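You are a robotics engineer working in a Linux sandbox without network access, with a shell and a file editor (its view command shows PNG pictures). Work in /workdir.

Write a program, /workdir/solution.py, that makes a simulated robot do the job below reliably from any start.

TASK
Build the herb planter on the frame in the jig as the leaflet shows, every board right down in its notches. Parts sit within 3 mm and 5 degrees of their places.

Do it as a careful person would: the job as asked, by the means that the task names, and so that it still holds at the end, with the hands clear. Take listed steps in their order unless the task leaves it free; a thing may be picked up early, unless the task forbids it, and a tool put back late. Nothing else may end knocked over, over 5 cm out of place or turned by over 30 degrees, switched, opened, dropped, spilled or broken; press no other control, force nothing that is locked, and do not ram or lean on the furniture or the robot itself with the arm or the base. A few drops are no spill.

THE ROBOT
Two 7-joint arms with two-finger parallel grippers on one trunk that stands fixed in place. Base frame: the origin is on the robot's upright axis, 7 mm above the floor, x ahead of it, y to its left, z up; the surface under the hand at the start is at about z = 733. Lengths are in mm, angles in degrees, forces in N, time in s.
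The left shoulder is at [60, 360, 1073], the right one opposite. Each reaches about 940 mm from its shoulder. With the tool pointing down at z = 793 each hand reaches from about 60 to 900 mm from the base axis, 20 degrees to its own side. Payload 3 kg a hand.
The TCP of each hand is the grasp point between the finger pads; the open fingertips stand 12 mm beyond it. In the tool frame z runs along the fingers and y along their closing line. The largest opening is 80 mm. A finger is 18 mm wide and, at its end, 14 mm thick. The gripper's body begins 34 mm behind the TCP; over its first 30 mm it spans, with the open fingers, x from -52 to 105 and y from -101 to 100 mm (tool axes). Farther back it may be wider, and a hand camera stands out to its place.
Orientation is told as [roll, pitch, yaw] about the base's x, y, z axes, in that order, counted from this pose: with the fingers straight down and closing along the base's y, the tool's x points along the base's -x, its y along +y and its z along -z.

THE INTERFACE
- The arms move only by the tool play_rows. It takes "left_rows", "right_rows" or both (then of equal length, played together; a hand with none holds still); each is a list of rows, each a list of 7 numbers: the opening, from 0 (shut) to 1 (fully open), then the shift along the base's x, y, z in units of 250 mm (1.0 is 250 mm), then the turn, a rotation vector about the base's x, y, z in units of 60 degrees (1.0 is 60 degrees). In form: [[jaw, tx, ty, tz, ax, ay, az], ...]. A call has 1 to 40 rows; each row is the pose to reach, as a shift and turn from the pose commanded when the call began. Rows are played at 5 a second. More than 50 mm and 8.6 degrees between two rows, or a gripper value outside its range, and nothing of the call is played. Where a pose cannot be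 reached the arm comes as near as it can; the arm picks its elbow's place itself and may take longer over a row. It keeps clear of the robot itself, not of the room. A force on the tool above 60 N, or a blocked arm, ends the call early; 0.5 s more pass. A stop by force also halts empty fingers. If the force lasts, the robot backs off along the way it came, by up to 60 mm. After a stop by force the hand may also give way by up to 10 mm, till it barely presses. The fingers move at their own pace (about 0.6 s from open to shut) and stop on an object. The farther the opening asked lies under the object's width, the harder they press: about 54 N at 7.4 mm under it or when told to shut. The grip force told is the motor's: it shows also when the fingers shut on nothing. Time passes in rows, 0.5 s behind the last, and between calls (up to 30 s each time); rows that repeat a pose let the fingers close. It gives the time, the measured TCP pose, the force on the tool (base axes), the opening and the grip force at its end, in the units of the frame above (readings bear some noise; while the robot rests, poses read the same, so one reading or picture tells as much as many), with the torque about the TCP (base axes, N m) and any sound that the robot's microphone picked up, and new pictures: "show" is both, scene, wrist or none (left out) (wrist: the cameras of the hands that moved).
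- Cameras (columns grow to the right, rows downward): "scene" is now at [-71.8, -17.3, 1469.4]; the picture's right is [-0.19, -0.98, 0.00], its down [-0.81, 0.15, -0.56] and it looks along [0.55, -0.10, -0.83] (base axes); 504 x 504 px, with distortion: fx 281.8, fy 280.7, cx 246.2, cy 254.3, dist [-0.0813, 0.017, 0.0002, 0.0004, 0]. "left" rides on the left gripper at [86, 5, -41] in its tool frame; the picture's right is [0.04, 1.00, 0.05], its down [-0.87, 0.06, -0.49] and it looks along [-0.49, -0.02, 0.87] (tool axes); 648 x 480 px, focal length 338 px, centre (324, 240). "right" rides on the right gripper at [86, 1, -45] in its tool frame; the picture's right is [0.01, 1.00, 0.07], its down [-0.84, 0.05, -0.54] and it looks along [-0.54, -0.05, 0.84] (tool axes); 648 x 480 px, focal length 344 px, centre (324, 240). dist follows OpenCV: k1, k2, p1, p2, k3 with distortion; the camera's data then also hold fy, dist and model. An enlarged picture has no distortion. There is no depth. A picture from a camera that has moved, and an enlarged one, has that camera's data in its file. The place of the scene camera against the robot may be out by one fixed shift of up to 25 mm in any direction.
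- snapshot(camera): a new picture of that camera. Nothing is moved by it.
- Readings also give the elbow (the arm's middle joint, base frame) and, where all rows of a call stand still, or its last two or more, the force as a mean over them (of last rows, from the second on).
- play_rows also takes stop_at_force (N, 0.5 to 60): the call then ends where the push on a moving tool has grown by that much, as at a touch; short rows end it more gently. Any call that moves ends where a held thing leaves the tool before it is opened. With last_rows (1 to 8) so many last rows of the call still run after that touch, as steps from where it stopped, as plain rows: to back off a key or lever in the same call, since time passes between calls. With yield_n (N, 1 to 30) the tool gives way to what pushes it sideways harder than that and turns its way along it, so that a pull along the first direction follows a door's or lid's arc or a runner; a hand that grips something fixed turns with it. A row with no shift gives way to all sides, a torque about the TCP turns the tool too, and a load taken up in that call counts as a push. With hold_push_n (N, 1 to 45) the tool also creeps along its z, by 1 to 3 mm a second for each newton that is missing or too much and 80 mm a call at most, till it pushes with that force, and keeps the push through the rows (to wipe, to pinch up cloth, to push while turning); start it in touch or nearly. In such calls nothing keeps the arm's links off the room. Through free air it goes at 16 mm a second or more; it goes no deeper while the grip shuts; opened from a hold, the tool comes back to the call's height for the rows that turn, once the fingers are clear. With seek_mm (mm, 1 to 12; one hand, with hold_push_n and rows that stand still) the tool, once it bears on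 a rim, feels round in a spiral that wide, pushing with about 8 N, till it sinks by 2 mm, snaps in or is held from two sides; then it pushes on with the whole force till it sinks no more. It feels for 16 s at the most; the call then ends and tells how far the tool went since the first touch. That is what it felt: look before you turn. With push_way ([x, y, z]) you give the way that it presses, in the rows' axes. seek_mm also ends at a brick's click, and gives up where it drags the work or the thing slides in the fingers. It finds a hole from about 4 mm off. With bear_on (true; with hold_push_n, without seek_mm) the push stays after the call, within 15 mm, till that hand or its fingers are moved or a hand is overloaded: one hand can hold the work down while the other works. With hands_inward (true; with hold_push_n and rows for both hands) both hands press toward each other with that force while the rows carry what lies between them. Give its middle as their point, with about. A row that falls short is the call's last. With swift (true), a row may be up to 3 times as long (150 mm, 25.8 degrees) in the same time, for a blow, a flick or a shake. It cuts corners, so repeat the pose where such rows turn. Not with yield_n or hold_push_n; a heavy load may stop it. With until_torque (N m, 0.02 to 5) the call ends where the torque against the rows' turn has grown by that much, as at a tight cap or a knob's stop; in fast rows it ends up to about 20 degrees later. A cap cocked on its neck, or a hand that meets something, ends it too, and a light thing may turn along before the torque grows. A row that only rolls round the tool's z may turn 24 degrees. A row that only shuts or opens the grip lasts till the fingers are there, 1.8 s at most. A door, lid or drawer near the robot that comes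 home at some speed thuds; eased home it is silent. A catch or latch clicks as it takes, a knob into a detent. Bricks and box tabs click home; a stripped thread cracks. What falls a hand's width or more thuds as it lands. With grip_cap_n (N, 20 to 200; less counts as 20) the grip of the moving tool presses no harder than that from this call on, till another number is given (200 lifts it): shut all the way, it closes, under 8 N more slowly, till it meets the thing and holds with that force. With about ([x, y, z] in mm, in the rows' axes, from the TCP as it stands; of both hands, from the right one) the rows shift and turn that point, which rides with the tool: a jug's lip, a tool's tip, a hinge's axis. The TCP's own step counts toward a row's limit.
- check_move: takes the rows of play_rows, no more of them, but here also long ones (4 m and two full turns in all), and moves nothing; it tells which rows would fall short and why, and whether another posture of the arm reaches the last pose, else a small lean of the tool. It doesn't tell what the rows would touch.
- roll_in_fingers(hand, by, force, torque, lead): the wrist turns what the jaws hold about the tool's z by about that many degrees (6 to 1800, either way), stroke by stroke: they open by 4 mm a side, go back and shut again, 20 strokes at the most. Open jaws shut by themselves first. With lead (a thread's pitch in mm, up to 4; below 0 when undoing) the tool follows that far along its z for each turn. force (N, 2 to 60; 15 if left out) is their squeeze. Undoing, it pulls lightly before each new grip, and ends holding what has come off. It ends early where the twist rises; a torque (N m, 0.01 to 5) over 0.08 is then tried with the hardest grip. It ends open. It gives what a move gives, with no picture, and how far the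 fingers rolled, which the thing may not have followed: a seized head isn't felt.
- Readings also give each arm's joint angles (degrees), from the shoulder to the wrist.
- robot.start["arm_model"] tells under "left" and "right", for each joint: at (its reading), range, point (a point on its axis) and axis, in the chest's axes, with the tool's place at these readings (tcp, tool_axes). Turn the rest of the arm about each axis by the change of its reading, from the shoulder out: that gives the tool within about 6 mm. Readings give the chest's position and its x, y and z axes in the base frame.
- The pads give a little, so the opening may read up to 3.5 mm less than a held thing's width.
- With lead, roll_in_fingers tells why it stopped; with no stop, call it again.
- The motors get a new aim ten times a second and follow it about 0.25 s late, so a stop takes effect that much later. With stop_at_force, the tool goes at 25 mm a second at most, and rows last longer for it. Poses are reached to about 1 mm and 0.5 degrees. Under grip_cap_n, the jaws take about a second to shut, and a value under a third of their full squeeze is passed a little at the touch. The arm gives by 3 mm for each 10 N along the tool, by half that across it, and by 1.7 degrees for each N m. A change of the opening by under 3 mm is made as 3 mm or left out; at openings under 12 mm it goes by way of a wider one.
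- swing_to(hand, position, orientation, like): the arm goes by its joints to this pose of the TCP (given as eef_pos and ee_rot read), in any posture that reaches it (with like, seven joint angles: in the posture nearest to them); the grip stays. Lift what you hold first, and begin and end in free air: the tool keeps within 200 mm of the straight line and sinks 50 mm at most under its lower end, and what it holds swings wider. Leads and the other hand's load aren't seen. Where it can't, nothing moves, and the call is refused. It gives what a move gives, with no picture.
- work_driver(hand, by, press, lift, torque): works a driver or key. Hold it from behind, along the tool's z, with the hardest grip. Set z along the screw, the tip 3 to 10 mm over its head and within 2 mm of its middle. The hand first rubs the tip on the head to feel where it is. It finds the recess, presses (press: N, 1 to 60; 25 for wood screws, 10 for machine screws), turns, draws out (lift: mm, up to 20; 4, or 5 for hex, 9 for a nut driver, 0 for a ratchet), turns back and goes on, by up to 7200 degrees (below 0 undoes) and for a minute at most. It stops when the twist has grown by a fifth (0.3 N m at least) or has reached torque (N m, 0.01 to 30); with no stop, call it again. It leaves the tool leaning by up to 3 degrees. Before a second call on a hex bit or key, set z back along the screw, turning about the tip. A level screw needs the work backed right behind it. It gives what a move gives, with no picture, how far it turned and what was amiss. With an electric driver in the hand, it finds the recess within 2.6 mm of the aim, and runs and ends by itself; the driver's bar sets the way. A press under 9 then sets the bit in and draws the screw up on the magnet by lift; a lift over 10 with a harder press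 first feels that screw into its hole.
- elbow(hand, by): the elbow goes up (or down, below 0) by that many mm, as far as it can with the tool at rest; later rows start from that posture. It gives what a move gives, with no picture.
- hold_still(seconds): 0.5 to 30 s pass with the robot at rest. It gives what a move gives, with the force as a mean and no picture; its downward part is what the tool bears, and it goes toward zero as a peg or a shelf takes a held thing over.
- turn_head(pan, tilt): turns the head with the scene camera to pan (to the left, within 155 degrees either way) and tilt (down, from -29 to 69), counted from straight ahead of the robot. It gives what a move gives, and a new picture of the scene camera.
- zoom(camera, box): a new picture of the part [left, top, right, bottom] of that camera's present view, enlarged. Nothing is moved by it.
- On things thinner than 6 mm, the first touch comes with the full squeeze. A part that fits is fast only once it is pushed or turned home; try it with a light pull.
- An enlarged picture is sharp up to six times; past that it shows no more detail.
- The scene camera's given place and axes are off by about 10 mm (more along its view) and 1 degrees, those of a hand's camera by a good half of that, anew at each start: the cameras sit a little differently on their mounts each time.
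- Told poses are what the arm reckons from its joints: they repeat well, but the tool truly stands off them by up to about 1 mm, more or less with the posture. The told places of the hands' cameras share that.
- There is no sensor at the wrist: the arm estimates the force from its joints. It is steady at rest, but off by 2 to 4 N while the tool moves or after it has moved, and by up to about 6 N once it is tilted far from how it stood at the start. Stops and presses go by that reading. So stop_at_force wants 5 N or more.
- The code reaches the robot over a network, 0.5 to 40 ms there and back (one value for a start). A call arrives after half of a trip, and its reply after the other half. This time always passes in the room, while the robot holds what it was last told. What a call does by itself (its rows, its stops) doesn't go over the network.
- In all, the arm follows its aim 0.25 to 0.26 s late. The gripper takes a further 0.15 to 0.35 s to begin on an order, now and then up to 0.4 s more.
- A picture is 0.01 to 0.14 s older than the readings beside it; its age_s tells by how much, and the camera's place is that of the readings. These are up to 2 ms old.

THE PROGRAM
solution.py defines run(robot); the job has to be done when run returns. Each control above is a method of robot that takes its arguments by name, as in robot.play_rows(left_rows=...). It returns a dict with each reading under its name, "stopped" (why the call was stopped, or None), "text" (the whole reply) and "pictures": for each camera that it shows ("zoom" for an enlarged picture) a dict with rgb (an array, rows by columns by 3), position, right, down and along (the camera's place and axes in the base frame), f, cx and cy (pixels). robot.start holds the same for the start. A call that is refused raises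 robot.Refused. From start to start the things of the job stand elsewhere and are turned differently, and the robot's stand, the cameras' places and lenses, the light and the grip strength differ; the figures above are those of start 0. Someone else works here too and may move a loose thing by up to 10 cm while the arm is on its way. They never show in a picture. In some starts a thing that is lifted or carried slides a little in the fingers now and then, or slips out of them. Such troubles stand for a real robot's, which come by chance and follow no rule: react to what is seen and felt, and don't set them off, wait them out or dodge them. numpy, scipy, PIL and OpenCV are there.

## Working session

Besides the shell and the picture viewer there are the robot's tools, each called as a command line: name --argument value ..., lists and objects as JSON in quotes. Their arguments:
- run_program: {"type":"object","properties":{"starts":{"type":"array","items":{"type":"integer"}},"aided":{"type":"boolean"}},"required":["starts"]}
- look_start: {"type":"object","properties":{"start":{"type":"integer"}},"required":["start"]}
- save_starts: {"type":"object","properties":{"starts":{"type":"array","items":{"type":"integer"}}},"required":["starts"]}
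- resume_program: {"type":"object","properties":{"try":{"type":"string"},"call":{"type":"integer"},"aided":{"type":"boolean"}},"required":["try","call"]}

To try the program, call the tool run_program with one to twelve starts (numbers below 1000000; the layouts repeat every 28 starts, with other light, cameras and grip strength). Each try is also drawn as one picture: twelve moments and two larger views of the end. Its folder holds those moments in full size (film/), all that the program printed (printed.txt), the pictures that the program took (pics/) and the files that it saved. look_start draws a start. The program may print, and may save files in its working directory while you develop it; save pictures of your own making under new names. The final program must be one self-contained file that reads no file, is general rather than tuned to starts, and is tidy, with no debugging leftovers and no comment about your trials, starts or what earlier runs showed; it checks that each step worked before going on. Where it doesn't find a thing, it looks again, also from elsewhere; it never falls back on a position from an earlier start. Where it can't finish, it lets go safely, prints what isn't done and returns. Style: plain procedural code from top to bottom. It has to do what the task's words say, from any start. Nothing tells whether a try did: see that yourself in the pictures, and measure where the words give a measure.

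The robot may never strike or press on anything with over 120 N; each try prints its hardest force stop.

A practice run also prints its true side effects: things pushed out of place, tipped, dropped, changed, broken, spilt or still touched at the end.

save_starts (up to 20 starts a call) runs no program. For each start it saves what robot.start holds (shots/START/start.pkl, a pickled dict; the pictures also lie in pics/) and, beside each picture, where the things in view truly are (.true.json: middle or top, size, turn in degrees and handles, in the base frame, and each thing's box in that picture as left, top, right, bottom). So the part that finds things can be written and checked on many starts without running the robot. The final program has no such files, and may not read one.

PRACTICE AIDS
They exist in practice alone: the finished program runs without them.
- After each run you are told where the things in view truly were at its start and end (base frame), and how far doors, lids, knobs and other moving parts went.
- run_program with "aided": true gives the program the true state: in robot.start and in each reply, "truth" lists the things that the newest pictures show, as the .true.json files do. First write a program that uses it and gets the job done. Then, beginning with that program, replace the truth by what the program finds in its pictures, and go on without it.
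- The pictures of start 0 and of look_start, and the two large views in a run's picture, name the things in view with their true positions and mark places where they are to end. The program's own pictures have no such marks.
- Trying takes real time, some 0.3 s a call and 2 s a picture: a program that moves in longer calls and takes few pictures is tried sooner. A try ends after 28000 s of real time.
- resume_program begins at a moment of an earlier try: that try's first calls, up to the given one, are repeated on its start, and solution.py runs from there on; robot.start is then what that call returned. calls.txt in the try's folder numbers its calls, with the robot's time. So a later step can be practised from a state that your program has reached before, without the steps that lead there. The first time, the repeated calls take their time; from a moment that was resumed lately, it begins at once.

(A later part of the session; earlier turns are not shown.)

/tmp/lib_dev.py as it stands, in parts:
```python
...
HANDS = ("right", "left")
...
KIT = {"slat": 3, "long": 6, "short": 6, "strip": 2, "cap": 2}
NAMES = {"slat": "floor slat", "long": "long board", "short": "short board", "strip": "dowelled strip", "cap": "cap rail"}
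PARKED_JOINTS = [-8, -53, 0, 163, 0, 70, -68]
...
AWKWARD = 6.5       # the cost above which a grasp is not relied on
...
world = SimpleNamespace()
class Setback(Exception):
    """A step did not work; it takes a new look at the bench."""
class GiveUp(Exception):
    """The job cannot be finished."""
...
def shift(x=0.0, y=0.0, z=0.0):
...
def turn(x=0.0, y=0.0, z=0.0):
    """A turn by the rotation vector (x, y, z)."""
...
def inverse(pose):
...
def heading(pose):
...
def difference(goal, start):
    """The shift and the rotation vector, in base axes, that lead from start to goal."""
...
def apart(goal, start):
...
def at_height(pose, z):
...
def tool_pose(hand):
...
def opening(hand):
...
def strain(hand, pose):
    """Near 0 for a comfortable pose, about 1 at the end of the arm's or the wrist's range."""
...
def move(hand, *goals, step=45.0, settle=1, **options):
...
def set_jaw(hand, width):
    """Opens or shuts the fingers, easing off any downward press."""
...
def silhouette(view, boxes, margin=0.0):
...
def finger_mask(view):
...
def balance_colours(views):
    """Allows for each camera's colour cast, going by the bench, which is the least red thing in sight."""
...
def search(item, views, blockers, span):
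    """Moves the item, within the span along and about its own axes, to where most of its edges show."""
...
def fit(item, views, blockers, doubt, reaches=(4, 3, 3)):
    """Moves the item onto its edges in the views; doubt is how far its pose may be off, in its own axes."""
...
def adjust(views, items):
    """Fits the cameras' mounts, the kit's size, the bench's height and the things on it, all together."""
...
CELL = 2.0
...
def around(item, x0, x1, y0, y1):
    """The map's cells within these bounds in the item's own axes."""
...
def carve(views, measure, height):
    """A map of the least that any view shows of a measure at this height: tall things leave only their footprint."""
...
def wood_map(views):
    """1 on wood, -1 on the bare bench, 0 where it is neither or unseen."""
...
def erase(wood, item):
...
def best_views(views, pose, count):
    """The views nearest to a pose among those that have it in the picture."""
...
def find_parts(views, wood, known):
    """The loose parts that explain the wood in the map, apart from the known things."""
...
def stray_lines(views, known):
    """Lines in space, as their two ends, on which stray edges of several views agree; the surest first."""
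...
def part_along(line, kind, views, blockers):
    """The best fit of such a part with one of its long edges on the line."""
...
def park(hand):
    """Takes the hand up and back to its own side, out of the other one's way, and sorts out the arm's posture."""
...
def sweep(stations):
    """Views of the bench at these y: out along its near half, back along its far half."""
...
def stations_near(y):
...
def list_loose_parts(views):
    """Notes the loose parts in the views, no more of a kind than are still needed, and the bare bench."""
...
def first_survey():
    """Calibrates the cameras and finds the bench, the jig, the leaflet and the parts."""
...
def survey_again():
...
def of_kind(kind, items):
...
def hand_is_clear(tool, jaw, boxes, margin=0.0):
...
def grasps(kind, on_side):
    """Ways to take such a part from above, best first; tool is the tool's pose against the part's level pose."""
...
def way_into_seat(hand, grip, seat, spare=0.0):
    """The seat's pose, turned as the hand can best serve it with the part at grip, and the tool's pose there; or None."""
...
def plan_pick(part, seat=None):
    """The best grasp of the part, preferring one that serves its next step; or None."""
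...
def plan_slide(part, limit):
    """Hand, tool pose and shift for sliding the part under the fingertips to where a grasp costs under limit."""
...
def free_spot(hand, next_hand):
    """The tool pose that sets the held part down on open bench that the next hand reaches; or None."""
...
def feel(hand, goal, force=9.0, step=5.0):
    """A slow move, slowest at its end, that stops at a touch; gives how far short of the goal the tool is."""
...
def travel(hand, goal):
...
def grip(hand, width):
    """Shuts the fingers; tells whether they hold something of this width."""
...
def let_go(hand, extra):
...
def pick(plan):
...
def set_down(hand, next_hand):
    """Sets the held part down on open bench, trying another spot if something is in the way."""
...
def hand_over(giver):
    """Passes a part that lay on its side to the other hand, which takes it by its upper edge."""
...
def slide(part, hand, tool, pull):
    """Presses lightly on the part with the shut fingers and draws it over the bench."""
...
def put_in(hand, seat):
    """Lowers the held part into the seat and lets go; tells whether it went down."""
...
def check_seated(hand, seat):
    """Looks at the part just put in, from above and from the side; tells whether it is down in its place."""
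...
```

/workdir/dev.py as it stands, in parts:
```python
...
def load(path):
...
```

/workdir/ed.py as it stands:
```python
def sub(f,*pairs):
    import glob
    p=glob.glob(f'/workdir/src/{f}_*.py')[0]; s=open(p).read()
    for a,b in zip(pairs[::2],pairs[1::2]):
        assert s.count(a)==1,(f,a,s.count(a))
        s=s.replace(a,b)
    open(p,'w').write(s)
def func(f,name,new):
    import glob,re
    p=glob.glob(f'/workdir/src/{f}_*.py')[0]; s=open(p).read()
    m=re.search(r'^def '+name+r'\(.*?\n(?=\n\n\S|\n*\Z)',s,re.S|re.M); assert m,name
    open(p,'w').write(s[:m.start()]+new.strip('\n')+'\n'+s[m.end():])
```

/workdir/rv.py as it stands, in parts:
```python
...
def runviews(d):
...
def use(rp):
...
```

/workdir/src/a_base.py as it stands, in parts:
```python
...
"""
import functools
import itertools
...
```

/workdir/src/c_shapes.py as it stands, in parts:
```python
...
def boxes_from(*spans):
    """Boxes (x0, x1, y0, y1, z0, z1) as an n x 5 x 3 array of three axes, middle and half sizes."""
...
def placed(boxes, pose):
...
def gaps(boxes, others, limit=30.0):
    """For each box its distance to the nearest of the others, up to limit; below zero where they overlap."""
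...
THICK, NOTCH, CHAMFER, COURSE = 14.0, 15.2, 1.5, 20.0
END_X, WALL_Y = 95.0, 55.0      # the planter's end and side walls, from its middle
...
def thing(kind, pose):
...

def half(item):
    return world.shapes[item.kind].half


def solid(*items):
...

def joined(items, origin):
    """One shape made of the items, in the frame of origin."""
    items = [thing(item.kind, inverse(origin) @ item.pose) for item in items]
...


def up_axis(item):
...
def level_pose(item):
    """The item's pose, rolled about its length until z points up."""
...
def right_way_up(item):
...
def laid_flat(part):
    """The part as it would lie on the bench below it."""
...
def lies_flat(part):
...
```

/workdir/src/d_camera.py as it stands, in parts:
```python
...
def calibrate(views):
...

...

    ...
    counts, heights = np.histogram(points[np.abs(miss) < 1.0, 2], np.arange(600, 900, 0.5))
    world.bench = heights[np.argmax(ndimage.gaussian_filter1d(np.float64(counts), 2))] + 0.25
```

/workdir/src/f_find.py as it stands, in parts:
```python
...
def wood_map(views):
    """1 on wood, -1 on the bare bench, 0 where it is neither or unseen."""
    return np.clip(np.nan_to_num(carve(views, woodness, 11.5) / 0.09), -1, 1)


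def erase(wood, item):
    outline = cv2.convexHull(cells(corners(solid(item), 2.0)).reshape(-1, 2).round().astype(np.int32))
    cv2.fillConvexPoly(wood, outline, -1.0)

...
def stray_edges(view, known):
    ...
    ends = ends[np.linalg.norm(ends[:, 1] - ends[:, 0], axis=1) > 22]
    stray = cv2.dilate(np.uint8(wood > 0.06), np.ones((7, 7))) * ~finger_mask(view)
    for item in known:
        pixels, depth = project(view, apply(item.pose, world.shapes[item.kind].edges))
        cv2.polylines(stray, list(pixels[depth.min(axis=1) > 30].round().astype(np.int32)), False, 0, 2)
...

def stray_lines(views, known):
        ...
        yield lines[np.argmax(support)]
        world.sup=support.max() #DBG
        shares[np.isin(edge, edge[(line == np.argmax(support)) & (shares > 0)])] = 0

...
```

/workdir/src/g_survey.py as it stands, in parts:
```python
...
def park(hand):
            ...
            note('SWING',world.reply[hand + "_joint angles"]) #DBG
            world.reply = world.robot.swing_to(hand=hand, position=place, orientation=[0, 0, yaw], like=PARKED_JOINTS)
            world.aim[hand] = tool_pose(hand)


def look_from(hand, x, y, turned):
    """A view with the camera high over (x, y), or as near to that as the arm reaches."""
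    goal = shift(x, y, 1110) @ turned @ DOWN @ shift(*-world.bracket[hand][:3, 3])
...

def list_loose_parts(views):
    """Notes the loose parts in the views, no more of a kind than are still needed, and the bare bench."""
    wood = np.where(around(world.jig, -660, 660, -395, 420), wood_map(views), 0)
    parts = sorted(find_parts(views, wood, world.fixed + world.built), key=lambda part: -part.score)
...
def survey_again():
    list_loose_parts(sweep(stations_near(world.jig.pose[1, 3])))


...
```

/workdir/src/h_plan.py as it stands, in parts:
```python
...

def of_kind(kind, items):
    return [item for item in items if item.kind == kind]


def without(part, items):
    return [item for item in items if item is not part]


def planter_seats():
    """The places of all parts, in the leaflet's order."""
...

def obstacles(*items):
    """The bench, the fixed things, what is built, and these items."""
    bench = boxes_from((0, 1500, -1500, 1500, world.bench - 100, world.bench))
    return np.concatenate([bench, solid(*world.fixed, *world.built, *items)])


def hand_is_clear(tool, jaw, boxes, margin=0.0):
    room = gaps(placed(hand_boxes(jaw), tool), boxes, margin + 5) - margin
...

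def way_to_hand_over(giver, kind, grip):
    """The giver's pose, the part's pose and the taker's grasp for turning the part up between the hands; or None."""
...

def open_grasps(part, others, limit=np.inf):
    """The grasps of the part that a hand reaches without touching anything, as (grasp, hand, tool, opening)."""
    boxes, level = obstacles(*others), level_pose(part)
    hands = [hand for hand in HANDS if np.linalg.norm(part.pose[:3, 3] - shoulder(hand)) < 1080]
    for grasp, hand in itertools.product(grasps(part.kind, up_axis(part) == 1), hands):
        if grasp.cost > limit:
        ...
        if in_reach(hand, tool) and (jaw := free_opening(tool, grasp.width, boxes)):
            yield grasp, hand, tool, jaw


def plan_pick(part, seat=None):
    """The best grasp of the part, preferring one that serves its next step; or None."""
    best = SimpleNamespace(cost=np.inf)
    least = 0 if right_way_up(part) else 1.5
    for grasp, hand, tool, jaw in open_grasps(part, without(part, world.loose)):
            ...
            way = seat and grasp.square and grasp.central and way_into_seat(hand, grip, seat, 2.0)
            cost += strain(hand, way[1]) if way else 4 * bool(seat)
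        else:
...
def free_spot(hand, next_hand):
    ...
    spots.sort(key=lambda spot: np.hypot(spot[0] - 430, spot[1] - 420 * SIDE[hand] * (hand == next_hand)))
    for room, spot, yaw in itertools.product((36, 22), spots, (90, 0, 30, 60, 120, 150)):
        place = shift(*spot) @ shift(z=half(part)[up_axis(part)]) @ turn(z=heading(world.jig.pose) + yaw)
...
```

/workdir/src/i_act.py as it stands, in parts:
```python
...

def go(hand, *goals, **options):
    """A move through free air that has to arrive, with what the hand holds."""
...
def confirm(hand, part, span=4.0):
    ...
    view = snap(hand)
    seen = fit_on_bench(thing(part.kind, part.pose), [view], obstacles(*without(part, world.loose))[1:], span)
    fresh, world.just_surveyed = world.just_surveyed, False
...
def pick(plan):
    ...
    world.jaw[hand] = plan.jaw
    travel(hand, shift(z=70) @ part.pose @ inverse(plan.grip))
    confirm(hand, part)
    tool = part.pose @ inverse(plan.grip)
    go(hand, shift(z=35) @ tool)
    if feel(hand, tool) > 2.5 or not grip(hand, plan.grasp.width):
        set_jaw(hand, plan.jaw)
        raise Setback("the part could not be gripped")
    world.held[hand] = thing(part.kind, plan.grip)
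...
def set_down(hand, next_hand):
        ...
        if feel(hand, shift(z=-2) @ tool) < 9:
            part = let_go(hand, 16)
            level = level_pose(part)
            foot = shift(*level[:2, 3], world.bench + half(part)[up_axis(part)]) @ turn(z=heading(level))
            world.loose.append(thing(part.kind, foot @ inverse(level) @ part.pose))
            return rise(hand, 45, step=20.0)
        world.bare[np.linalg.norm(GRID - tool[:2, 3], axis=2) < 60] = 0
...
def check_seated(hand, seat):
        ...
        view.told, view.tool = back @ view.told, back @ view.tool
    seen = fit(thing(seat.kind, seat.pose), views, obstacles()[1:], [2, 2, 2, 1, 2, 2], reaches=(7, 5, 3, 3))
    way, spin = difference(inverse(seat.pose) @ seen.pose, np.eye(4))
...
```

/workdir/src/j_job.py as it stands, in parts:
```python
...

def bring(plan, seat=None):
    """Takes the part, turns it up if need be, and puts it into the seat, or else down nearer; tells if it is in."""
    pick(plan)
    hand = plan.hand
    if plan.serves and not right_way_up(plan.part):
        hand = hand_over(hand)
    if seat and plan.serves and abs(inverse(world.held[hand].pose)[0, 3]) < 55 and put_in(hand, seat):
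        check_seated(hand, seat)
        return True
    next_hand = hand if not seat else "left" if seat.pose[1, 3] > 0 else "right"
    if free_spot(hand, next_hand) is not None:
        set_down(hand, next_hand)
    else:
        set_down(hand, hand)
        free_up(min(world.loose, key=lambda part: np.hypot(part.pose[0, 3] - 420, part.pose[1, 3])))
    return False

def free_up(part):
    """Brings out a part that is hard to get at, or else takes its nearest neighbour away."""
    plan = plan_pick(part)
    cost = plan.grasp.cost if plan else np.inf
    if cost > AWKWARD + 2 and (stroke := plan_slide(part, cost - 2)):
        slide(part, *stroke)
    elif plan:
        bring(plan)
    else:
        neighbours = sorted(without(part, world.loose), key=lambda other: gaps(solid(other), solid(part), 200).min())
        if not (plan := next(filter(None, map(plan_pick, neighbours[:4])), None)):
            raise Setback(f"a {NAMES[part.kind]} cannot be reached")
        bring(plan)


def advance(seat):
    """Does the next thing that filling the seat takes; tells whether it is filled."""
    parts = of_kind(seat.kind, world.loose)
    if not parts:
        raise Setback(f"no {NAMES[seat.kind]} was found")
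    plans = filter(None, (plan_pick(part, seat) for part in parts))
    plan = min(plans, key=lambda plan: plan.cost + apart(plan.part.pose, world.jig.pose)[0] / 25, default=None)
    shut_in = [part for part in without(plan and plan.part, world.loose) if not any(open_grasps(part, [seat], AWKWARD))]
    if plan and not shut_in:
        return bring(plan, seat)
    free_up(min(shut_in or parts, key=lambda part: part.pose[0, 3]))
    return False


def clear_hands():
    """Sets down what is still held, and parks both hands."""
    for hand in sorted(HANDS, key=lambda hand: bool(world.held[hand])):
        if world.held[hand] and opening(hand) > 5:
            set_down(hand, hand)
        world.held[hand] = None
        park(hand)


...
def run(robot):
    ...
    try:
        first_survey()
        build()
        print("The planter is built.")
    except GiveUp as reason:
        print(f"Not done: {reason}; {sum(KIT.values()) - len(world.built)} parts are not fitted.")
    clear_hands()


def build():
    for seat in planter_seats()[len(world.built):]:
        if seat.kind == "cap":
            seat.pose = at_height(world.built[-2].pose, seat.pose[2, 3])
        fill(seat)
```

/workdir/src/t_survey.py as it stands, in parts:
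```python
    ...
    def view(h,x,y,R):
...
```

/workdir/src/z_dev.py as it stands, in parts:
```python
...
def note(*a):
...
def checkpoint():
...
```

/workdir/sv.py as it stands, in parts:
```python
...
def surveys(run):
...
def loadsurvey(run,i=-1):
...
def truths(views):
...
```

```bash
cd /workdir && cat > e3.py <<'EOF'
from ed import *
sub('f','''    stray = cv2.dilate(np.uint8(wood > 0.06), np.ones((7, 7))) * ~finger_mask(view)
''','''    stray = cv2.dilate(np.uint8(wood > 0.06), np.ones((7, 7)))
    stray[finger_mask(view) | silhouette(view, solid(*of_kind("leaflet", known)))] = 0
''','''        world.sup=support.max() #DBG
''','',
'''    return np.clip(np.nan_to_num(carve(views, woodness, 11.5) / 0.09), -1, 1)
''','''    return np.clip(np.nan_to_num(carve(views, woodness, 11.5) / 0.09), -1, 1)


def wood_near_jig(views):
    return np.where(around(world.jig, -660, 660, -395, 420), wood_map(views), 0)
''')
sub('h','''def of_kind(kind, items):
    return [item for item in items if item.kind == kind]


def without(part, items):
    return [item for item in items if item is not part]


''','','''def obstacles(*items):
    """The bench, the fixed things, what is built, and these items."""
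    bench = boxes_from((0, 1500, -1500, 1500, world.bench - 100, world.bench))
    return np.concatenate([bench, solid(*world.fixed, *world.built, *items)])


''','')
sub('c','''def half(item):''','''def of_kind(kind, items):
    return [item for item in items if item.kind == kind]


def without(part, items):
    return [item for item in items if item is not part]


def half(item):''','''def joined(items, origin):''','''def scenery(*items):
    """The fixed things, what is built, and these items."""
    return solid(*world.fixed, *world.built, *items)


def obstacles(*items):
    return np.concatenate([boxes_from((0, 1500, -1500, 1500, world.bench - 100, world.bench)), scenery(*items)])


def joined(items, origin):''')
func('g','list_loose_parts','''
def missing_kinds():
    return [kind for kind, count in KIT.items() if len(of_kind(kind, world.built + world.loose)) < count]


def take_on(guesses, views, least):
    """Adds to the loose parts those guesses that are missing, have room, and show at least so clearly."""
    for guess in sorted(guesses, key=lambda guess: -guess.evidence * guess.score ** 3):
        if guess.kind in missing_kinds():
            fit(guess, best_views(views, guess.pose, 7), scenery(*world.loose), [3] * 6, reaches=(5, 3, 3))
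            if lies_flat(guess):
                guess.pose = laid_flat(guess).pose
            if guess.score > least * world.clear_score and gaps(solid(guess), obstacles(*world.loose)).min() > -3.5:
                world.loose.append(guess)
                if not lies_flat(guess) or least<.8: note('FALLEN',guess.kind,guess.pose[:3,3],guess.pose[2,:3],guess.score,guess.evidence) #DBG


def find_fallen(views, guesses):
    """Looks for the parts that are still missing, however they may lie."""
    for _ in range(2):
        if missing_kinds():
            lines = itertools.islice(stray_lines(views, world.fixed + world.built + world.loose), 12)
            found = [part_along(line, kind, views, scenery(*world.loose)) for line in lines for kind in missing_kinds()]
            count = len(world.loose)
            take_on([guess for guess in found if guess.evidence > 40] + guesses, views, 0.7)
            guesses = [guess for guess in guesses if guess.kind in missing_kinds()]
            if len(world.loose) == count:
                return


def displaced(part, views):
    """Whether the views show that this built part is no longer in its place."""
    others = solid(*world.fixed, *without(part, world.built), *world.loose)
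    seen = fit(thing(part.kind, part.pose), best_views(views, part.pose, 8), others, [1] * 6, reaches=(5, 3, 3))
    note('built',part.kind,apart(seen.pose,part.pose),seen.score,seen.evidence) #DBG
    return seen.evidence < -50 or (seen.evidence > 30 and max(apart(seen.pose, part.pose)) > 3.5)


def take_stock(views, guesses):
    """Notes the loose parts, which of the built ones are still in place, and where the bench is bare."""
    world.loose = []
    take_on(guesses, views, 0.85)
    guesses = [guess for guess in guesses if all(guess is not part for part in world.loose)]
    find_fallen(views, guesses)
    sound = len(list(itertools.takewhile(lambda part: not displaced(part, views), world.built)))
    world.built, unsettled = world.built[:sound], world.built[sound:]
    if unsettled:
        take_on(unsettled, views, 0.6)
        find_fallen(views, find_parts(views, wood_near_jig(views), world.fixed + world.built + world.loose))
    wood = wood_near_jig(views)
    for part in world.loose:
        erase(wood, part)
    world.bare = cv2.distanceTransform(cv2.medianBlur(np.uint8(wood < -0.3), 9), cv2.DIST_L2, 5) * CELL
    world.just_surveyed = True
    note('loose',[len(of_kind(k,world.loose)) for k in KIT],np.sort([p.score for p in world.loose])[:3],world.clear_score,len(world.built)) #DBG
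''')
sub('g','''    list_loose_parts(views)
    adjust(views, found + world.loose)
''','''    parts = find_parts(views, wood_near_jig(views), world.fixed)
    adjust(views, found + parts)
    world.clear_score = np.median([part.score for part in parts])
    take_stock(views, parts)
''','''    list_loose_parts(sweep(stations_near(world.jig.pose[1, 3])))
''','''    views = sweep(stations_near(world.jig.pose[1, 3]))
    take_stock(views, find_parts(views, wood_near_jig(views), world.fixed + world.built))
''')
sub('i','obstacles(*without(part, world.loose))[1:]','scenery(*without(part, world.loose))','obstacles()[1:]','scenery()',
'''            part = let_go(hand, 16)
            level = level_pose(part)
            foot = shift(*level[:2, 3], world.bench + half(part)[up_axis(part)]) @ turn(z=heading(level))
            world.loose.append(thing(part.kind, foot @ inverse(level) @ part.pose))
''','''            world.loose.append(laid_flat(let_go(hand, 16)))
''')
EOF
python e3.py; cat > t21.py <<'EOF'
from sv import *
for run in sys.argv[1:]:
    R,C,S=surveys(run); cs=np.median([p.score for p in C[S[0][1]][2]['loose']])
    V=loadsurvey(run); world.grey={h:0. for h in HANDS}; balance_colours(V); T=truths(V); t0=time.time(); world.clear_score=cs
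    P=pickle.load(open(f'/tmp/{run}.pkl','rb'))
    print('==',run)
    take_stock(V,P); print('t %.0f'%(time.time()-t0))
    pickle.dump((world.loose,world.built),open(f'/tmp/{run}_st.pkl','wb'))
    for p in world.loose:
        if not lies_flat(p):
            t0=time.time(); pl=plan_pick(p); print('   plan',p.kind,pl and (pl.hand,round(pl.cost,1),round(pl.grasp.cost,1),pl.serves,(p.pose@inverse(pl.grip))[:3,2]),'t %.1f'%(time.time()-t0))
EOF
(python t21.py 017_start{10,11,12,13,29} > /tmp/a.txt 2>&1 &  python t21.py 017_start{14,15,16,19} > /tmp/b.txt 2>&1; wait); cat /tmp/a.txt /tmp/b.txt | sed -E 's/np.float64//g; s/([0-9]\.[0-9]{2})[0-9]+/\1/g'
```

```text
== 017_start10
FALLEN long [549.25 277.3  790.04] [ 0.  0. -1.] 0.73 261.51
FALLEN long [653.77  -8.79 763.94] [-0.09 -0.98 -0.17] 0.73 260.77
FALLEN long [623.41 276.93 751.56] [ 0. -0. -1.] 0.77 179.84
built slat ((0.50), (0.95)) 0.72 97.31
built slat ((0.34), (0.74)) 0.70 120.29
loose [1, 6, 6, 2, 2] [0.7  0.73 0.73] 0.75 2
t 18
   plan long ('left', (1.7), (1.3), False, array([-0.34, -0.03, -0.94])) t 0.2
   plan long ('left', (7.0), (4.6), True, array([ 0.27,  0.15, -0.95])) t 0.2
== 017_start11
FALLEN short [ 626.01 -354.76  753.09] [-0.   -0.97  0.23] 0.74 207.34
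built slat ((1.13), (1.13)) 0.78 78.10
built slat ((0.88), (0.66)) 0.73 91.03
built slat ((1.29), (1.47)) 0.76 87.27
built long ((0.77), (0.56)) 0.77 154.69
built long ((0.36), (0.24)) 0.78 230.31
built short ((0.47), (0.15)) 0.69 179.84
built short ((0.73), (1.19)) 0.70 215.97
loose [0, 4, 4, 2, 2] [0.75 0.79 0.79] 0.81 7
t 9
   plan short ('right', (14.5), (6.1), False, array([ 0.05,  0.23, -0.97])) t 0.2
== 017_start12
built slat ((0.53), (0.43)) 0.75 105.93
loose [1, 6, 6, 2, 2] [0.69 0.72 0.72] 0.77 1
t 4
== 017_start13
FALLEN long [756.82 -38.6  767.24] [ 0.24 -0.97  0.01] 0.83 333.35
FALLEN cap [687.25 -67.69 769.4 ] [ 0.02 -0.24  0.97] 0.85 175.80
loose [3, 6, 6, 2, 2] [0.81 0.82 0.82] 0.81 0
t 28
   plan long ('right', (6.3), (3.5), True, array([ 0.1 , -0.02, -0.99])) t 0.5
   plan cap ('right', (3.1), (2.0), False, array([-0.28, -0.32, -0.91])) t 0.2
== 017_start29
built slat ((1.60), (0.27)) 0.78 77.96
built slat ((1.36), (0.91)) 0.75 106.21
built slat ((1.13), (0.69)) 0.68 61.46
built long ((1.80), (0.98)) 0.66 86.37
built long ((1.01), (0.26)) 0.65 88.39
built short ((0.92), (0.24)) 0.68 146.94
built short ((1.42), (0.34)) 0.70 150.57
built long ((1.17), (2.23)) 0.69 220.32
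built long ((0.78), (0.69)) 0.67 198.84
loose [0, 2, 4, 2, 2] [0.71 0.73 0.76] 0.78 9
t 1
== 017_start14
FALLEN long [ 531.49 -358.48  778.35] [-0. -1.  0.] 0.84 320.53
FALLEN strip [ 668.32 -229.59  778.43] [ 0. -0.  1.] 0.83 236.62
FALLEN strip [ 584.99 -417.49  743.26] [-0.  0.  1.] 0.79 166.58
FALLEN short [ 491.09 -250.22  752.86] [-0.  0.  1.] 0.85 197.33
built slat ((0.32), (0.47)) 0.78 129.03
built slat ((1.00), (0.99)) 0.77 117.83
loose [1, 6, 6, 2, 2] [0.79 0.79 0.8 ] 0.85 2
t 42
   plan long ('right', (5.7), (3.4), True, array([-0.21,  0.27, -0.94])) t 0.6
   plan strip ('right', (2.0), (1.5), False, array([-0.28,  0.19, -0.94])) t 0.2
== 017_start15
FALLEN strip [ 696.31 -186.    778.36] [-0.    1.   -0.03] 0.74 175.56
built slat ((1.23), (0.91)) 0.74 125.99
built slat ((1.42), (0.44)) 0.72 127.70
loose [1, 6, 6, 2, 2] [0.71 0.74 0.74] 0.79 2
t 17
   plan strip ('right', (6.8), (4.5), True, array([ 0.01, -0.02, -1.  ])) t 0.7
== 017_start16
built slat ((0.53), (0.93)) 0.73 85.32
built slat ((0.54), (0.98)) 0.77 97.03
built slat ((0.92), (0.73)) 0.73 90.46
built long ((0.67), (0.37)) 0.80 343.97
built long ((0.79), (0.29)) 0.80 343.64
loose [0, 4, 6, 2, 2] [0.76 0.78 0.79] 0.82 5
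t 1
== 017_start19
FALLEN short [717.76 158.26 757.93] [ 0.1 -0.   1. ] 0.76 298.90
FALLEN strip [692.04 -79.87 774.52] [-0. -1.  0.] 0.78 151.61
built slat ((0.32), (0.58)) 0.75 88.70
built slat ((0.46), (0.47)) 0.76 92.61
loose [1, 6, 6, 2, 2] [0.75 0.75 0.76] 0.78 2
t 28
   plan short ('left', (1.9), (1.2), False, array([-0.07, -0.02, -1.  ])) t 0.2
   plan strip ('right', (6.1), (3.2), True, array([-0.  ,  0.01, -1.  ])) t 0.8
```

```bash
cd /workdir && cat > e4.py <<'EOF'
from ed import *
sub('g','key=lambda guess: -guess.evidence * guess.score ** 3','key=lambda guess: -guess.evidence',
'''            world.reply = world.robot.swing_to(hand=hand, position=place, orientation=[0, 0, yaw], like=PARKED_JOINTS)
            world.aim[hand] = tool_pose(hand)
''','''            try:
                world.reply = world.robot.swing_to(hand=hand, position=place, orientation=[0, 0, yaw], like=PARKED_JOINTS)
                world.aim[hand] = tool_pose(hand)
            except world.robot.Refused:
                move(hand, home)
''')
sub('h','''def way_to_hand_over(''','''def seating_cost(hand, seat):
    """The least that it costs this hand to put a part into the seat."""
    least = 30.0
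    for grasp in grasps(seat.kind, False):
        if grasp.cost < least and grasp.square and grasp.central:
            if way := way_into_seat(hand, inverse(grasp.tool), seat, 2.0):
                least = min(least, grasp.cost + strain(hand, way[1]))
    return least


def way_to_hand_over(''',
'''def open_grasps(''','''def backed_off(part, distance):
    """The shift that draws the fingers off the part: upward, along the faces that they grip."""
    across = level_pose(part)[:3, 1]
    way = (0, 0, 1) - across[2] * across
    return shift(*distance * way / np.linalg.norm(way))


def open_grasps(''',
'''    boxes, level = obstacles(*others), level_pose(part)
    hands = [''','''    boxes, level = obstacles(*others), level_pose(part)
    approach = [] if lies_flat(part) else [backed_off(part, distance) for distance in (20, 45, 70)]
    hands = [''',
'''            yield grasp, hand, tool, jaw
''','''            if all(hand_is_clear(back @ tool, jaw, boxes) for back in approach):
                yield grasp, hand, tool, jaw
''',
'''    best = SimpleNamespace(cost=np.inf)
''','''    if gaps(placed(solid(part), shift(z=8)), scenery(*without(part, world.loose))).min() < -4:
        return None
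    best = SimpleNamespace(cost=np.inf)
''',
'cost += strain(hand, way[1]) if way else 4 * bool(seat)','cost += strain(hand, way[1]) if way else seat.cost + 2.5 if seat else 0',
'itertools.product((36, 22), spots','itertools.product((36, 22, 12), spots')
sub('i','''    travel(hand, shift(z=70) @ part.pose @ inverse(plan.grip))''','''    travel(hand, backed_off(part, 70) @ part.pose @ inverse(plan.grip))''',
'''    go(hand, shift(z=35) @ tool)
    if feel(hand, tool) > 2.5 or not grip(hand, plan.grasp.width):
        set_jaw(hand, plan.jaw)
''','''    go(hand, backed_off(part, 35) @ tool)
    if feel(hand, tool) > 2.5 or not grip(hand, plan.grasp.width):
        set_jaw(hand, plan.jaw)
        move(hand, backed_off(part, 70) @ tool, step=12.0)
''')
func('j','bring','''
def bring(plan, seat=None):
    """Takes the part, turns it up if need be, and puts it into the seat, or else down where it is easier to take."""
    pick(plan)
    hand = plan.hand
    if plan.serves and not right_way_up(plan.part):
        hand = hand_over(hand)
    if seat and plan.serves and abs(inverse(world.held[hand].pose)[0, 3]) < 55 and put_in(hand, seat):
        check_seated(hand, seat)
    elif not seat or free_spot(hand, seat.hand) is not None:
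        set_down(hand, seat.hand if seat else hand)
    else:
        set_down(hand, hand)
        free_up(min(world.loose, key=lambda part: np.hypot(part.pose[0, 3] - 420, part.pose[1, 3])))
''')
func('j','free_up','''
def free_up(part):
    """Brings out a part that is hard to get at, or else takes away something that is in its way."""
    nearest = sorted(without(part, world.loose), key=lambda other: gaps(solid(other), solid(part), 200).min())
    for item in [part] + nearest[:4]:
        plan = plan_pick(item)
        cost = plan.grasp.cost if plan else np.inf
        if cost > AWKWARD + 2 and lies_flat(item) and (stroke := plan_slide(item, cost - 2)):
            return slide(item, *stroke)
        if plan:
            return bring(plan)
        if gaps(solid(part), solid(*world.built), 60).min() < 60 and not any(open_grasps(part, [])):
            note('FALLEN: dismantle',len(world.built)) #DBG
            return world.loose.append(world.built.pop())
    raise Setback(f"a {NAMES[part.kind]} cannot be reached")
''')
func('j','advance','''
def advance(seat):
    """Does the next thing that filling the seat takes."""
    if fallen := [part for part in world.loose if not lies_flat(part)]:
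        return free_up(max(fallen, key=lambda part: part.pose[2, 3]))
    parts = of_kind(seat.kind, world.loose)
    if not parts:
        raise Setback(f"no {NAMES[seat.kind]} was found")
    seat.cost, seat.hand = min((seating_cost(hand, seat), hand) for hand in HANDS)
    plans = filter(None, (plan_pick(part, seat) for part in parts))
    plan = min(plans, key=lambda plan: plan.cost + apart(plan.part.pose, world.jig.pose)[0] / 25, default=None)
    shut_in = [part for part in without(plan and plan.part, world.loose) if not any(open_grasps(part, [seat], AWKWARD))]
    if plan and not shut_in:
        return bring(plan, seat)
    return free_up(min(shut_in or parts, key=lambda part: part.pose[0, 3]))
''')
func('j','clear_hands','''
def clear_hands():
    """Sets down what is still held, and parks both hands."""
    for hand in sorted(HANDS, key=lambda hand: bool(world.held[hand])):
        if still_holds(hand):
            set_down(hand, hand)
        park(hand)
''')
sub('i','''def go(hand, *goals''','''def still_holds(hand):
    if world.held[hand]:
        set_jaw(hand, 0)
    if opening(hand) < 5:
        world.held[hand] = None
    return bool(world.held[hand])


def go(hand, *goals''')
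func('j','fill','''
def build():
    """Fills the seats in their order; after a setback it clears the hands and looks over the bench again."""
    most, steps, setbacks, unsure = 0, 0, 0, False
    while len(world.built) < sum(KIT.values()):
        if len(world.built) > most:
            most, steps, setbacks = len(world.built), 0, 0
        try:
            if unsure:
                clear_hands()
                survey_again()
                unsure = False
            checkpoint() #DBG
            advance(next_seat())
            steps += 1
        except (Setback, world.robot.Refused) as setback:
            print("Looking again:", setback)
            note('SETBACK',setback) #DBG
            setbacks, unsure = setbacks + 1, True
        if setbacks > 6 or steps > 16 + 3 * most:
            raise GiveUp(f"a {NAMES[next_seat().kind]} could not be fitted")


def finish():
    """Lowers anything still held till it rests, lets go, and takes both hands clear."""
    for hand in sorted(HANDS, key=lambda hand: bool(world.held[hand])):
        with contextlib.suppress(world.robot.Refused):
            if still_holds(hand):
                feel(hand, at_height(world.aim[hand], world.bench))
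                let_go(hand, 16)
            park(hand)
''')
s=open('src/j_job.py').read()
s=s[:s.index('    try:\n        first_survey()')]+'''    try:
        first_survey()
        build()
        print("The planter is built.")
    except (GiveUp, robot.Refused) as reason:
        print(f"Not done: {reason}; {sum(KIT.values()) - len(world.built)} parts are not fitted.")
    finish()
'''
open('src/j_job.py','w').write(s)
sub('a','import functools','import contextlib\nimport functools')
func('h','planter_seats','''
def next_seat():
    """The place of the next part in the leaflet's order."""
    places = [("slat", x, 0, 28.6, 90) for x in (-60, 0, 60)]
    for course in range(6):
        z = 28.7 + COURSE * course
        places += [("short", side * END_X, 0, z, 90) if course % 2 else ("long", 0, side * WALL_Y, z, 0) for side in (1, -1)]
    for kind, z in (("strip", 28.7 + 5.5 * COURSE), ("cap", 28.7 + 5.5 * COURSE + 17.5)):
        places += [(kind, 0, side * WALL_Y, z, 0) for side in (1, -1)]
    kind, *place, yaw = places[len(world.built)]
    pose = world.frame.pose @ shift(*np.multiply(place, world.scale)) @ turn(z=yaw)
    return thing(kind, at_height(world.built[-2].pose, pose[2, 3]) if kind == "cap" else pose)
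''')
EOF
python e4.py; grep -h "in hand" runs/01[5-7]*/log.txt | sed 's/\[/ /; s/\]/ /' | awk '{m=0; for(i=5;i<=10;i++){v=$i<0?-$i:$i; if(v>m)m=v}; if(m>2.5||$11<0.5) print}' | sed 's/  */ /g' | head -50; grep -h "in hand" runs/01[5-7]*/log.txt | wc -l
```

```text
 141 207.1 in hand 1.26 -6.54 0.22 0. -0.12 5.98 0.73
 245 345.9 in hand 0.33 0.26 3.29 -0.89 -1.15 0.65 0.42
 473 621.7 in hand -0.21 -3.42 -0.05 0.12 0.15 -2.68 0.7
 561 738.0 in hand 0.56 -0.07 0.84 -0. -0.48 0.14 0.49
 563 739.1 in hand -0.06 -0.05 0.02 -0.01 0.08 -0.03 0.47
 450 575.5 in hand 0.24 -3.42 -0.1 0.05 0.04 0.18 0.76
 467 599.4 in hand -0.47 0.15 -2.6 -0.18 2.41 0.04 0.76
 490 628.1 in hand -0. -0.08 0.42 0.01 -0.56 -0.11 0.41
 492 629.3 in hand -0. 0.01 -0.03 -0. 0.11 0.02 0.43
 599 765.2 in hand -0. -0.04 0.19 0.01 -0.26 -0.05 0.43
 601 766.4 in hand -0. 0.01 -0.05 -0. 0.13 0.02 0.42
 657 840.3 in hand 0.03 -0.05 0.31 -0.04 0.04 0.09 0.46
 360 444.6 in hand 0.35 -0.15 -1.74 -0.07 -1.76 0.02 0.43
 362 445.7 in hand 0.1 -0.13 -0.24 -0.04 -0.24 0.14 0.47
 155 196.4 in hand -0.81 0.13 -1.42 -0.19 -3.02 -0.03 0.79
 646 751.2 in hand -0.02 -3.24 -0.15 0.4 -0.03 -0.35 0.73
 690 870.1 in hand 0.22 0.01 -0.05 -0.03 -0.13 0.01 0.48
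 504 671.5 in hand -0. 0.02 0.08 -0. -0.34 0.07 0.43
 506 672.7 in hand -0. 0.08 0.39 -0.01 -0.31 0.06 0.4
 File "solution.py", line 1208, in hand_over
 109 180.5 in hand -0.03 -1.53 -0.05 -0.22 -0.15 -0.49 0.36
 104 168.3 in hand -0.14 0.14 -3.98 0.04 -0.12 0.02 0.73
 File "solution.py", line 1201, in hand_over
 File "solution.py", line 1201, in hand_over
 167 268.1 in hand -1.05 -0.01 0.28 -0.03 0.79 -0.17 0.13
642
```

```bash
cd /workdir && cat > t22.py <<'EOF'
from rv import *
rng=np.random.default_rng(0)
def plain(kind,view,pose,free):
    return fit(thing(kind,pose),[view],solid(),0.5+2*free,reaches=(12,8,5,4))
def multi(kind,view,pose,free):
    a=plain(kind,view,pose,free)
    b=plain(kind,view,search(thing(kind,pose),[view],solid(),10*free).pose,free)
    return b if b.score>a.score+0.1 else a
def multi2(kind,view,pose,free):
    a=plain(kind,view,pose,free)
    rel=inverse(view.tool)@pose
    B=[plain(kind,view,view.tool@shift(x,0,z)@turn(y=r)@rel,free) for x,z,r in itertools.product((-5,0,5),(0,6),(-8,0,8))]
    b=max(B,key=lambda g:g.score)
    return b if b.score>a.score+0.1 else a
for run in sys.argv[1:]:
    R=runviews(run); calls=[int(l.split()[0]) for l in open(f'runs/{run}/log.txt') if ' in hand [' in l]
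    E=[];Z=[]
    for c in calls:
        v=use(R[c]); h=world.held[v.hand]
        free = np.array([1, 0, 1, 0, 1, 0] if abs(h.pose[1, 1]) > 0.7 else [1, 1, 0, 0, 0, 1])
        ref=plain(h.kind,v,v.tool@h.pose,free)
        rel=inverse(v.tool)@ref.pose
        p=v.tool@inverse(shift(rng.uniform(-4,4),0,rng.uniform(0,8))@turn(y=rng.uniform(-10,10)))@rel
        E.append([max(apart(f(h.kind,v,p,free).pose,ref.pose)) for f in(plain,multi,multi2)])
        Z.append([max(apart(f(h.kind,v,v.tool@h.pose,free).pose,ref.pose)) for f in(multi,multi2)])
        if max(Z[-1])>1: print('  changed',c,h.kind,round(ref.score,2),np.round(Z[-1],1),[round(f(h.kind,v,v.tool@h.pose,free).score,2) for f in(multi,multi2)])
    print(run,len(E),'ok',(np.array(E)<1.5).mean(axis=0),'false',(np.array(Z)>1).mean(axis=0))
EOF
(python t22.py 016_start{0,1,2,3} > /tmp/a.txt 2>&1 &  python t22.py 016_start{4,5,6,7} > /tmp/b.txt 2>&1; wait); cat /tmp/a.txt /tmp/b.txt | sed -E 's/np.float64//g'
```

```text
016_start0 44 ok [0.16 0.7  0.68] false [0. 0.]
016_start1 43 ok [0.07 0.77 0.67] false [0. 0.]
  changed 360 long 0.43 [4.1 3.8] [(0.76), (0.76)]
  changed 362 long 0.47 [3.8 3.7] [(0.71), (0.7)]
016_start2 49 ok [0.2  0.73 0.76] false [0.04 0.04]
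016_start3 42 ok [0.26 0.79 0.76] false [0. 0.]
  changed 477 short 0.55 [2.1 1.6] [(0.74), (0.74)]
016_start4 50 ok [0.14 0.74 0.64] false [0.02 0.02]
016_start5 42 ok [0.12 0.76 0.76] false [0. 0.]
016_start6 44 ok [0.3  0.75 0.68] false [0. 0.]
  changed 120 slat 0.59 [0.  4.9] [(0.59), (0.7)]
016_start7 48 ok [0.35 0.73 0.71] false [0.   0.02]
```

```bash
cd /workdir && cat > t22.py <<'EOF'
from rv import *
rng=np.random.default_rng(0)
F=np.array([1,0,1,0,1,0])
def m(kind,view,rel,spans):
    world.shapes['load']=joined([thing(kind,rel)],np.eye(4))
    f=lambda it:fit(it,[view],solid(),0.5+2*F,reaches=(12,8,5,4))
    a=f(thing('load',view.tool)); b=thing('load',view.tool)
    for s in spans: search(b,[view],solid(),s*F)
    b=f(b)
    b=b if b.score>a.score+0.08 else a
    return thing(kind,b.pose@rel),b.score
for run in sys.argv[1:]:
    R=runviews(run); calls=[int(l.split()[0]) for l in open(f'runs/{run}/log.txt') if ' in hand [' in l]
    E=[];Z=[];A=[]
    for c in calls:
        v=use(R[c]); h=world.held[v.hand]
        r0,s0=m(h.kind,v,h.pose,[]); ref,s=m(h.kind,v,h.pose,[10,4])
        rel=inverse(v.tool)@ref.pose
        p=inverse(shift(rng.uniform(-4,4),0,rng.uniform(0,8))@turn(y=rng.uniform(-10,10)))@rel
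        G=[m(h.kind,v,p,sp) for sp in([10],[10,4],[10,6,3])]
        E.append([max(apart(g[0].pose,ref.pose)) for g in G])
        if E[-1][1]>1.5: print('  fail',c,h.kind,np.concatenate(difference(inverse(ref.pose)@G[1][0].pose,np.eye(4))),round(s,2),round(G[1][1],2))
        if max(apart(r0.pose,ref.pose))>1: print('  changed',c,h.kind,round(s0,2),round(s,2),np.concatenate(difference(inverse(r0.pose)@ref.pose,np.eye(4))))
    print(run,len(E),'ok',(np.array(E)<1.5).mean(axis=0))
EOF
(python t22.py 016_start{0,1,2} > /tmp/a.txt 2>&1 &  python t22.py 016_start{4,5,7} > /tmp/b.txt 2>&1; wait); cat /tmp/a.txt /tmp/b.txt | sed -E 's/np.float64//g; s/  */ /g'
```

```text
 fail 120 slat [-3.49 0.31 7.32 -0.27 -8.4 0.49] 0.76 0.38
 fail 331 strip [ 3.09 0.16 9.67 0.02 3.41 -0.02] 0.56 0.48
 fail 490 short [-4.72 0.01 0.14 0.01 -0.01 0.05] 0.69 0.66
 fail 492 short [-1.72 0.01 0.17 -0. 0.81 0. ] 0.7 0.69
 fail 515 strip [-1.29 -0.14 2.55 0.01 -1.89 -0.12] 0.6 0.57
 fail 517 strip [-7.23 -0.03 0.31 0.01 -0.24 -0.02] 0.58 0.56
 fail 561 cap [ 0.14 -0.08 2.3 -0.02 -1.68 -0.05] 0.48 0.46
 fail 580 cap [ 9.15 -0.01 -0.56 -0.02 0.27 -0.03] 0.53 0.48
016_start0 44 ok [0.77 0.82 0.8 ]
 fail 179 slat [-8.15 -0.32 -2.54 0.38 10.06 0.41] 0.71 0.41
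 fail 467 short [ 1.85 -0.01 0.08 -0.04 0.89 -0.12] 0.76 0.74
 fail 469 short [-2.5 0.01 0.01 0.01 -0.19 0.05] 0.76 0.72
 fail 490 strip [ 2.39 0.29 2.27 -0.02 -2.31 0.37] 0.42 0.42
 fail 492 strip [ 1.32 0.47 3.88 -0.05 -3.31 0.48] 0.43 0.4
 fail 599 strip [ 0.38 0.87 6.04 -0.14 -3.45 0.49] 0.43 0.39
 fail 601 strip [ 2.18 0.58 4.03 -0.08 -1.4 0.13] 0.42 0.4
 fail 639 cap [-9.59 -0. 0.01 -0.01 0. 0.01] 0.55 0.49
016_start1 43 ok [0.72 0.81 0.84]
 changed 360 long 0.43 0.77 [-1.62 0.05 3.7 0.3 3.98 0.04]
 changed 362 long 0.47 0.71 [-1.65 0.2 3.59 0.5 3.99 -0.04]
 fail 457 long [-3.82 -0. 0.39 0. 1.48 0.03] 0.65 0.64
 fail 566 short [-3.8 -0. -0.04 -0. -0.02 -0.01] 0.75 0.71
 fail 591 strip [-5.07 0.06 1.06 -0.01 0.52 -0.06] 0.56 0.56
 fail 593 strip [-2.33 -0.04 2.68 -0. 2.29 0.03] 0.58 0.54
 fail 610 strip [ 4.91 0.11 3.23 0. -2.34 0.1 ] 0.59 0.5
 fail 612 strip [ 5.47 0.07 -1.03 0. 0.97 0.04] 0.58 0.5
 fail 631 cap [-0.04 0.09 1.71 0.01 -1.26 0.06] 0.55 0.53
 fail 651 cap [ 2.86 0.03 -0.2 0.01 -0.09 0.01] 0.54 0.47
016_start2 49 ok [0.8 0.84 0.84]
 fail 155 slat [-6.95 -0.72 8.39 0.1 -6.51 -0.51] 0.79 0.39
 fail 219 short [-0.71 0.09 1.12 0.09 1.8 -0.11] 0.75 0.68
 changed 477 short 0.55 0.72 [-1.12 0.12 -1.51 0.07 0.54 0.07]
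 fail 540 long [-1.94 -0.02 -0.31 -0.01 1.78 -0.1 ] 0.67 0.65
 fail 601 long [-6.02 0.03 0.58 -0.03 2.27 -0.12] 0.69 0.62
 fail 620 long [-0.26 0.08 1.7 -0.09 1.01 -0.05] 0.78 0.74
 fail 794 strip [ 3.3 0.12 -1.62 -0. 1.61 0.12] 0.6 0.56
 fail 812 strip [ 1.86 -0.02 0.34 -0. -1.02 -0.07] 0.66 0.67
 fail 828 strip [ 3.9 -0. 0.11 -0.01 0.18 0.02] 0.56 0.5
 fail 830 strip [ 1.88 -0.13 2.79 0.02 -2.04 -0.09] 0.58 0.57
016_start4 50 ok [0.78 0.82 0.82]
 fail 451 long [ 2.46 -0. -0.06 0. -0.94 -0.01] 0.65 0.64
 fail 469 long [-16.21 0. -1.23 -0.06 1.79 0.04] 0.72 0.56
 fail 533 short [-4.08 0.01 0.05 -0. -0.23 -0.02] 0.72 0.64
 fail 557 strip [-3.81 -0.04 0.68 0. 0.43 0.04] 0.59 0.61
 fail 559 strip [ 2.44 -0.03 0.34 0.01 0.17 0.01] 0.62 0.62
 fail 584 strip [-6.42 -0.14 -0.36 0.01 -0.45 0.11] 0.52 0.59
 fail 629 cap [-2.1 -0.09 0.4 0.04 0.46 0.07] 0.5 0.45
016_start5 42 ok [0.74 0.83 0.81]
 fail 140 slat [-1.23 -1.31 6.14 -0.22 -0.41 0.02] 0.69 0.67
 fail 310 long [-2.32 0.03 -0.27 0.01 -2.86 -0.09] 0.66 0.66
 fail 435 long [ 1.87 0. 0.18 -0.01 -0.87 -0.06] 0.65 0.63
 fail 628 strip [ 3.23 0.01 -0.59 -0. 0.44 -0. ] 0.57 0.61
 fail 630 strip [ 2.07 -0. -0.25 0. 0.28 0. ] 0.6 0.57
 fail 650 strip [-0.06 0.05 2.22 -0.02 -1.81 0.05] 0.59 0.56
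 fail 652 strip [-3.04 -0.02 -0.24 0.01 0.33 -0.02] 0.59 0.6
 fail 690 cap [-8.75 -0.02 -0.24 -0.02 -0.13 0.01] 0.48 0.44
 fail 712 cap [-8.57 0. 0.05 -0.01 0.05 -0.01] 0.51 0.44
016_start7 48 ok [0.77 0.81 0.83]
```

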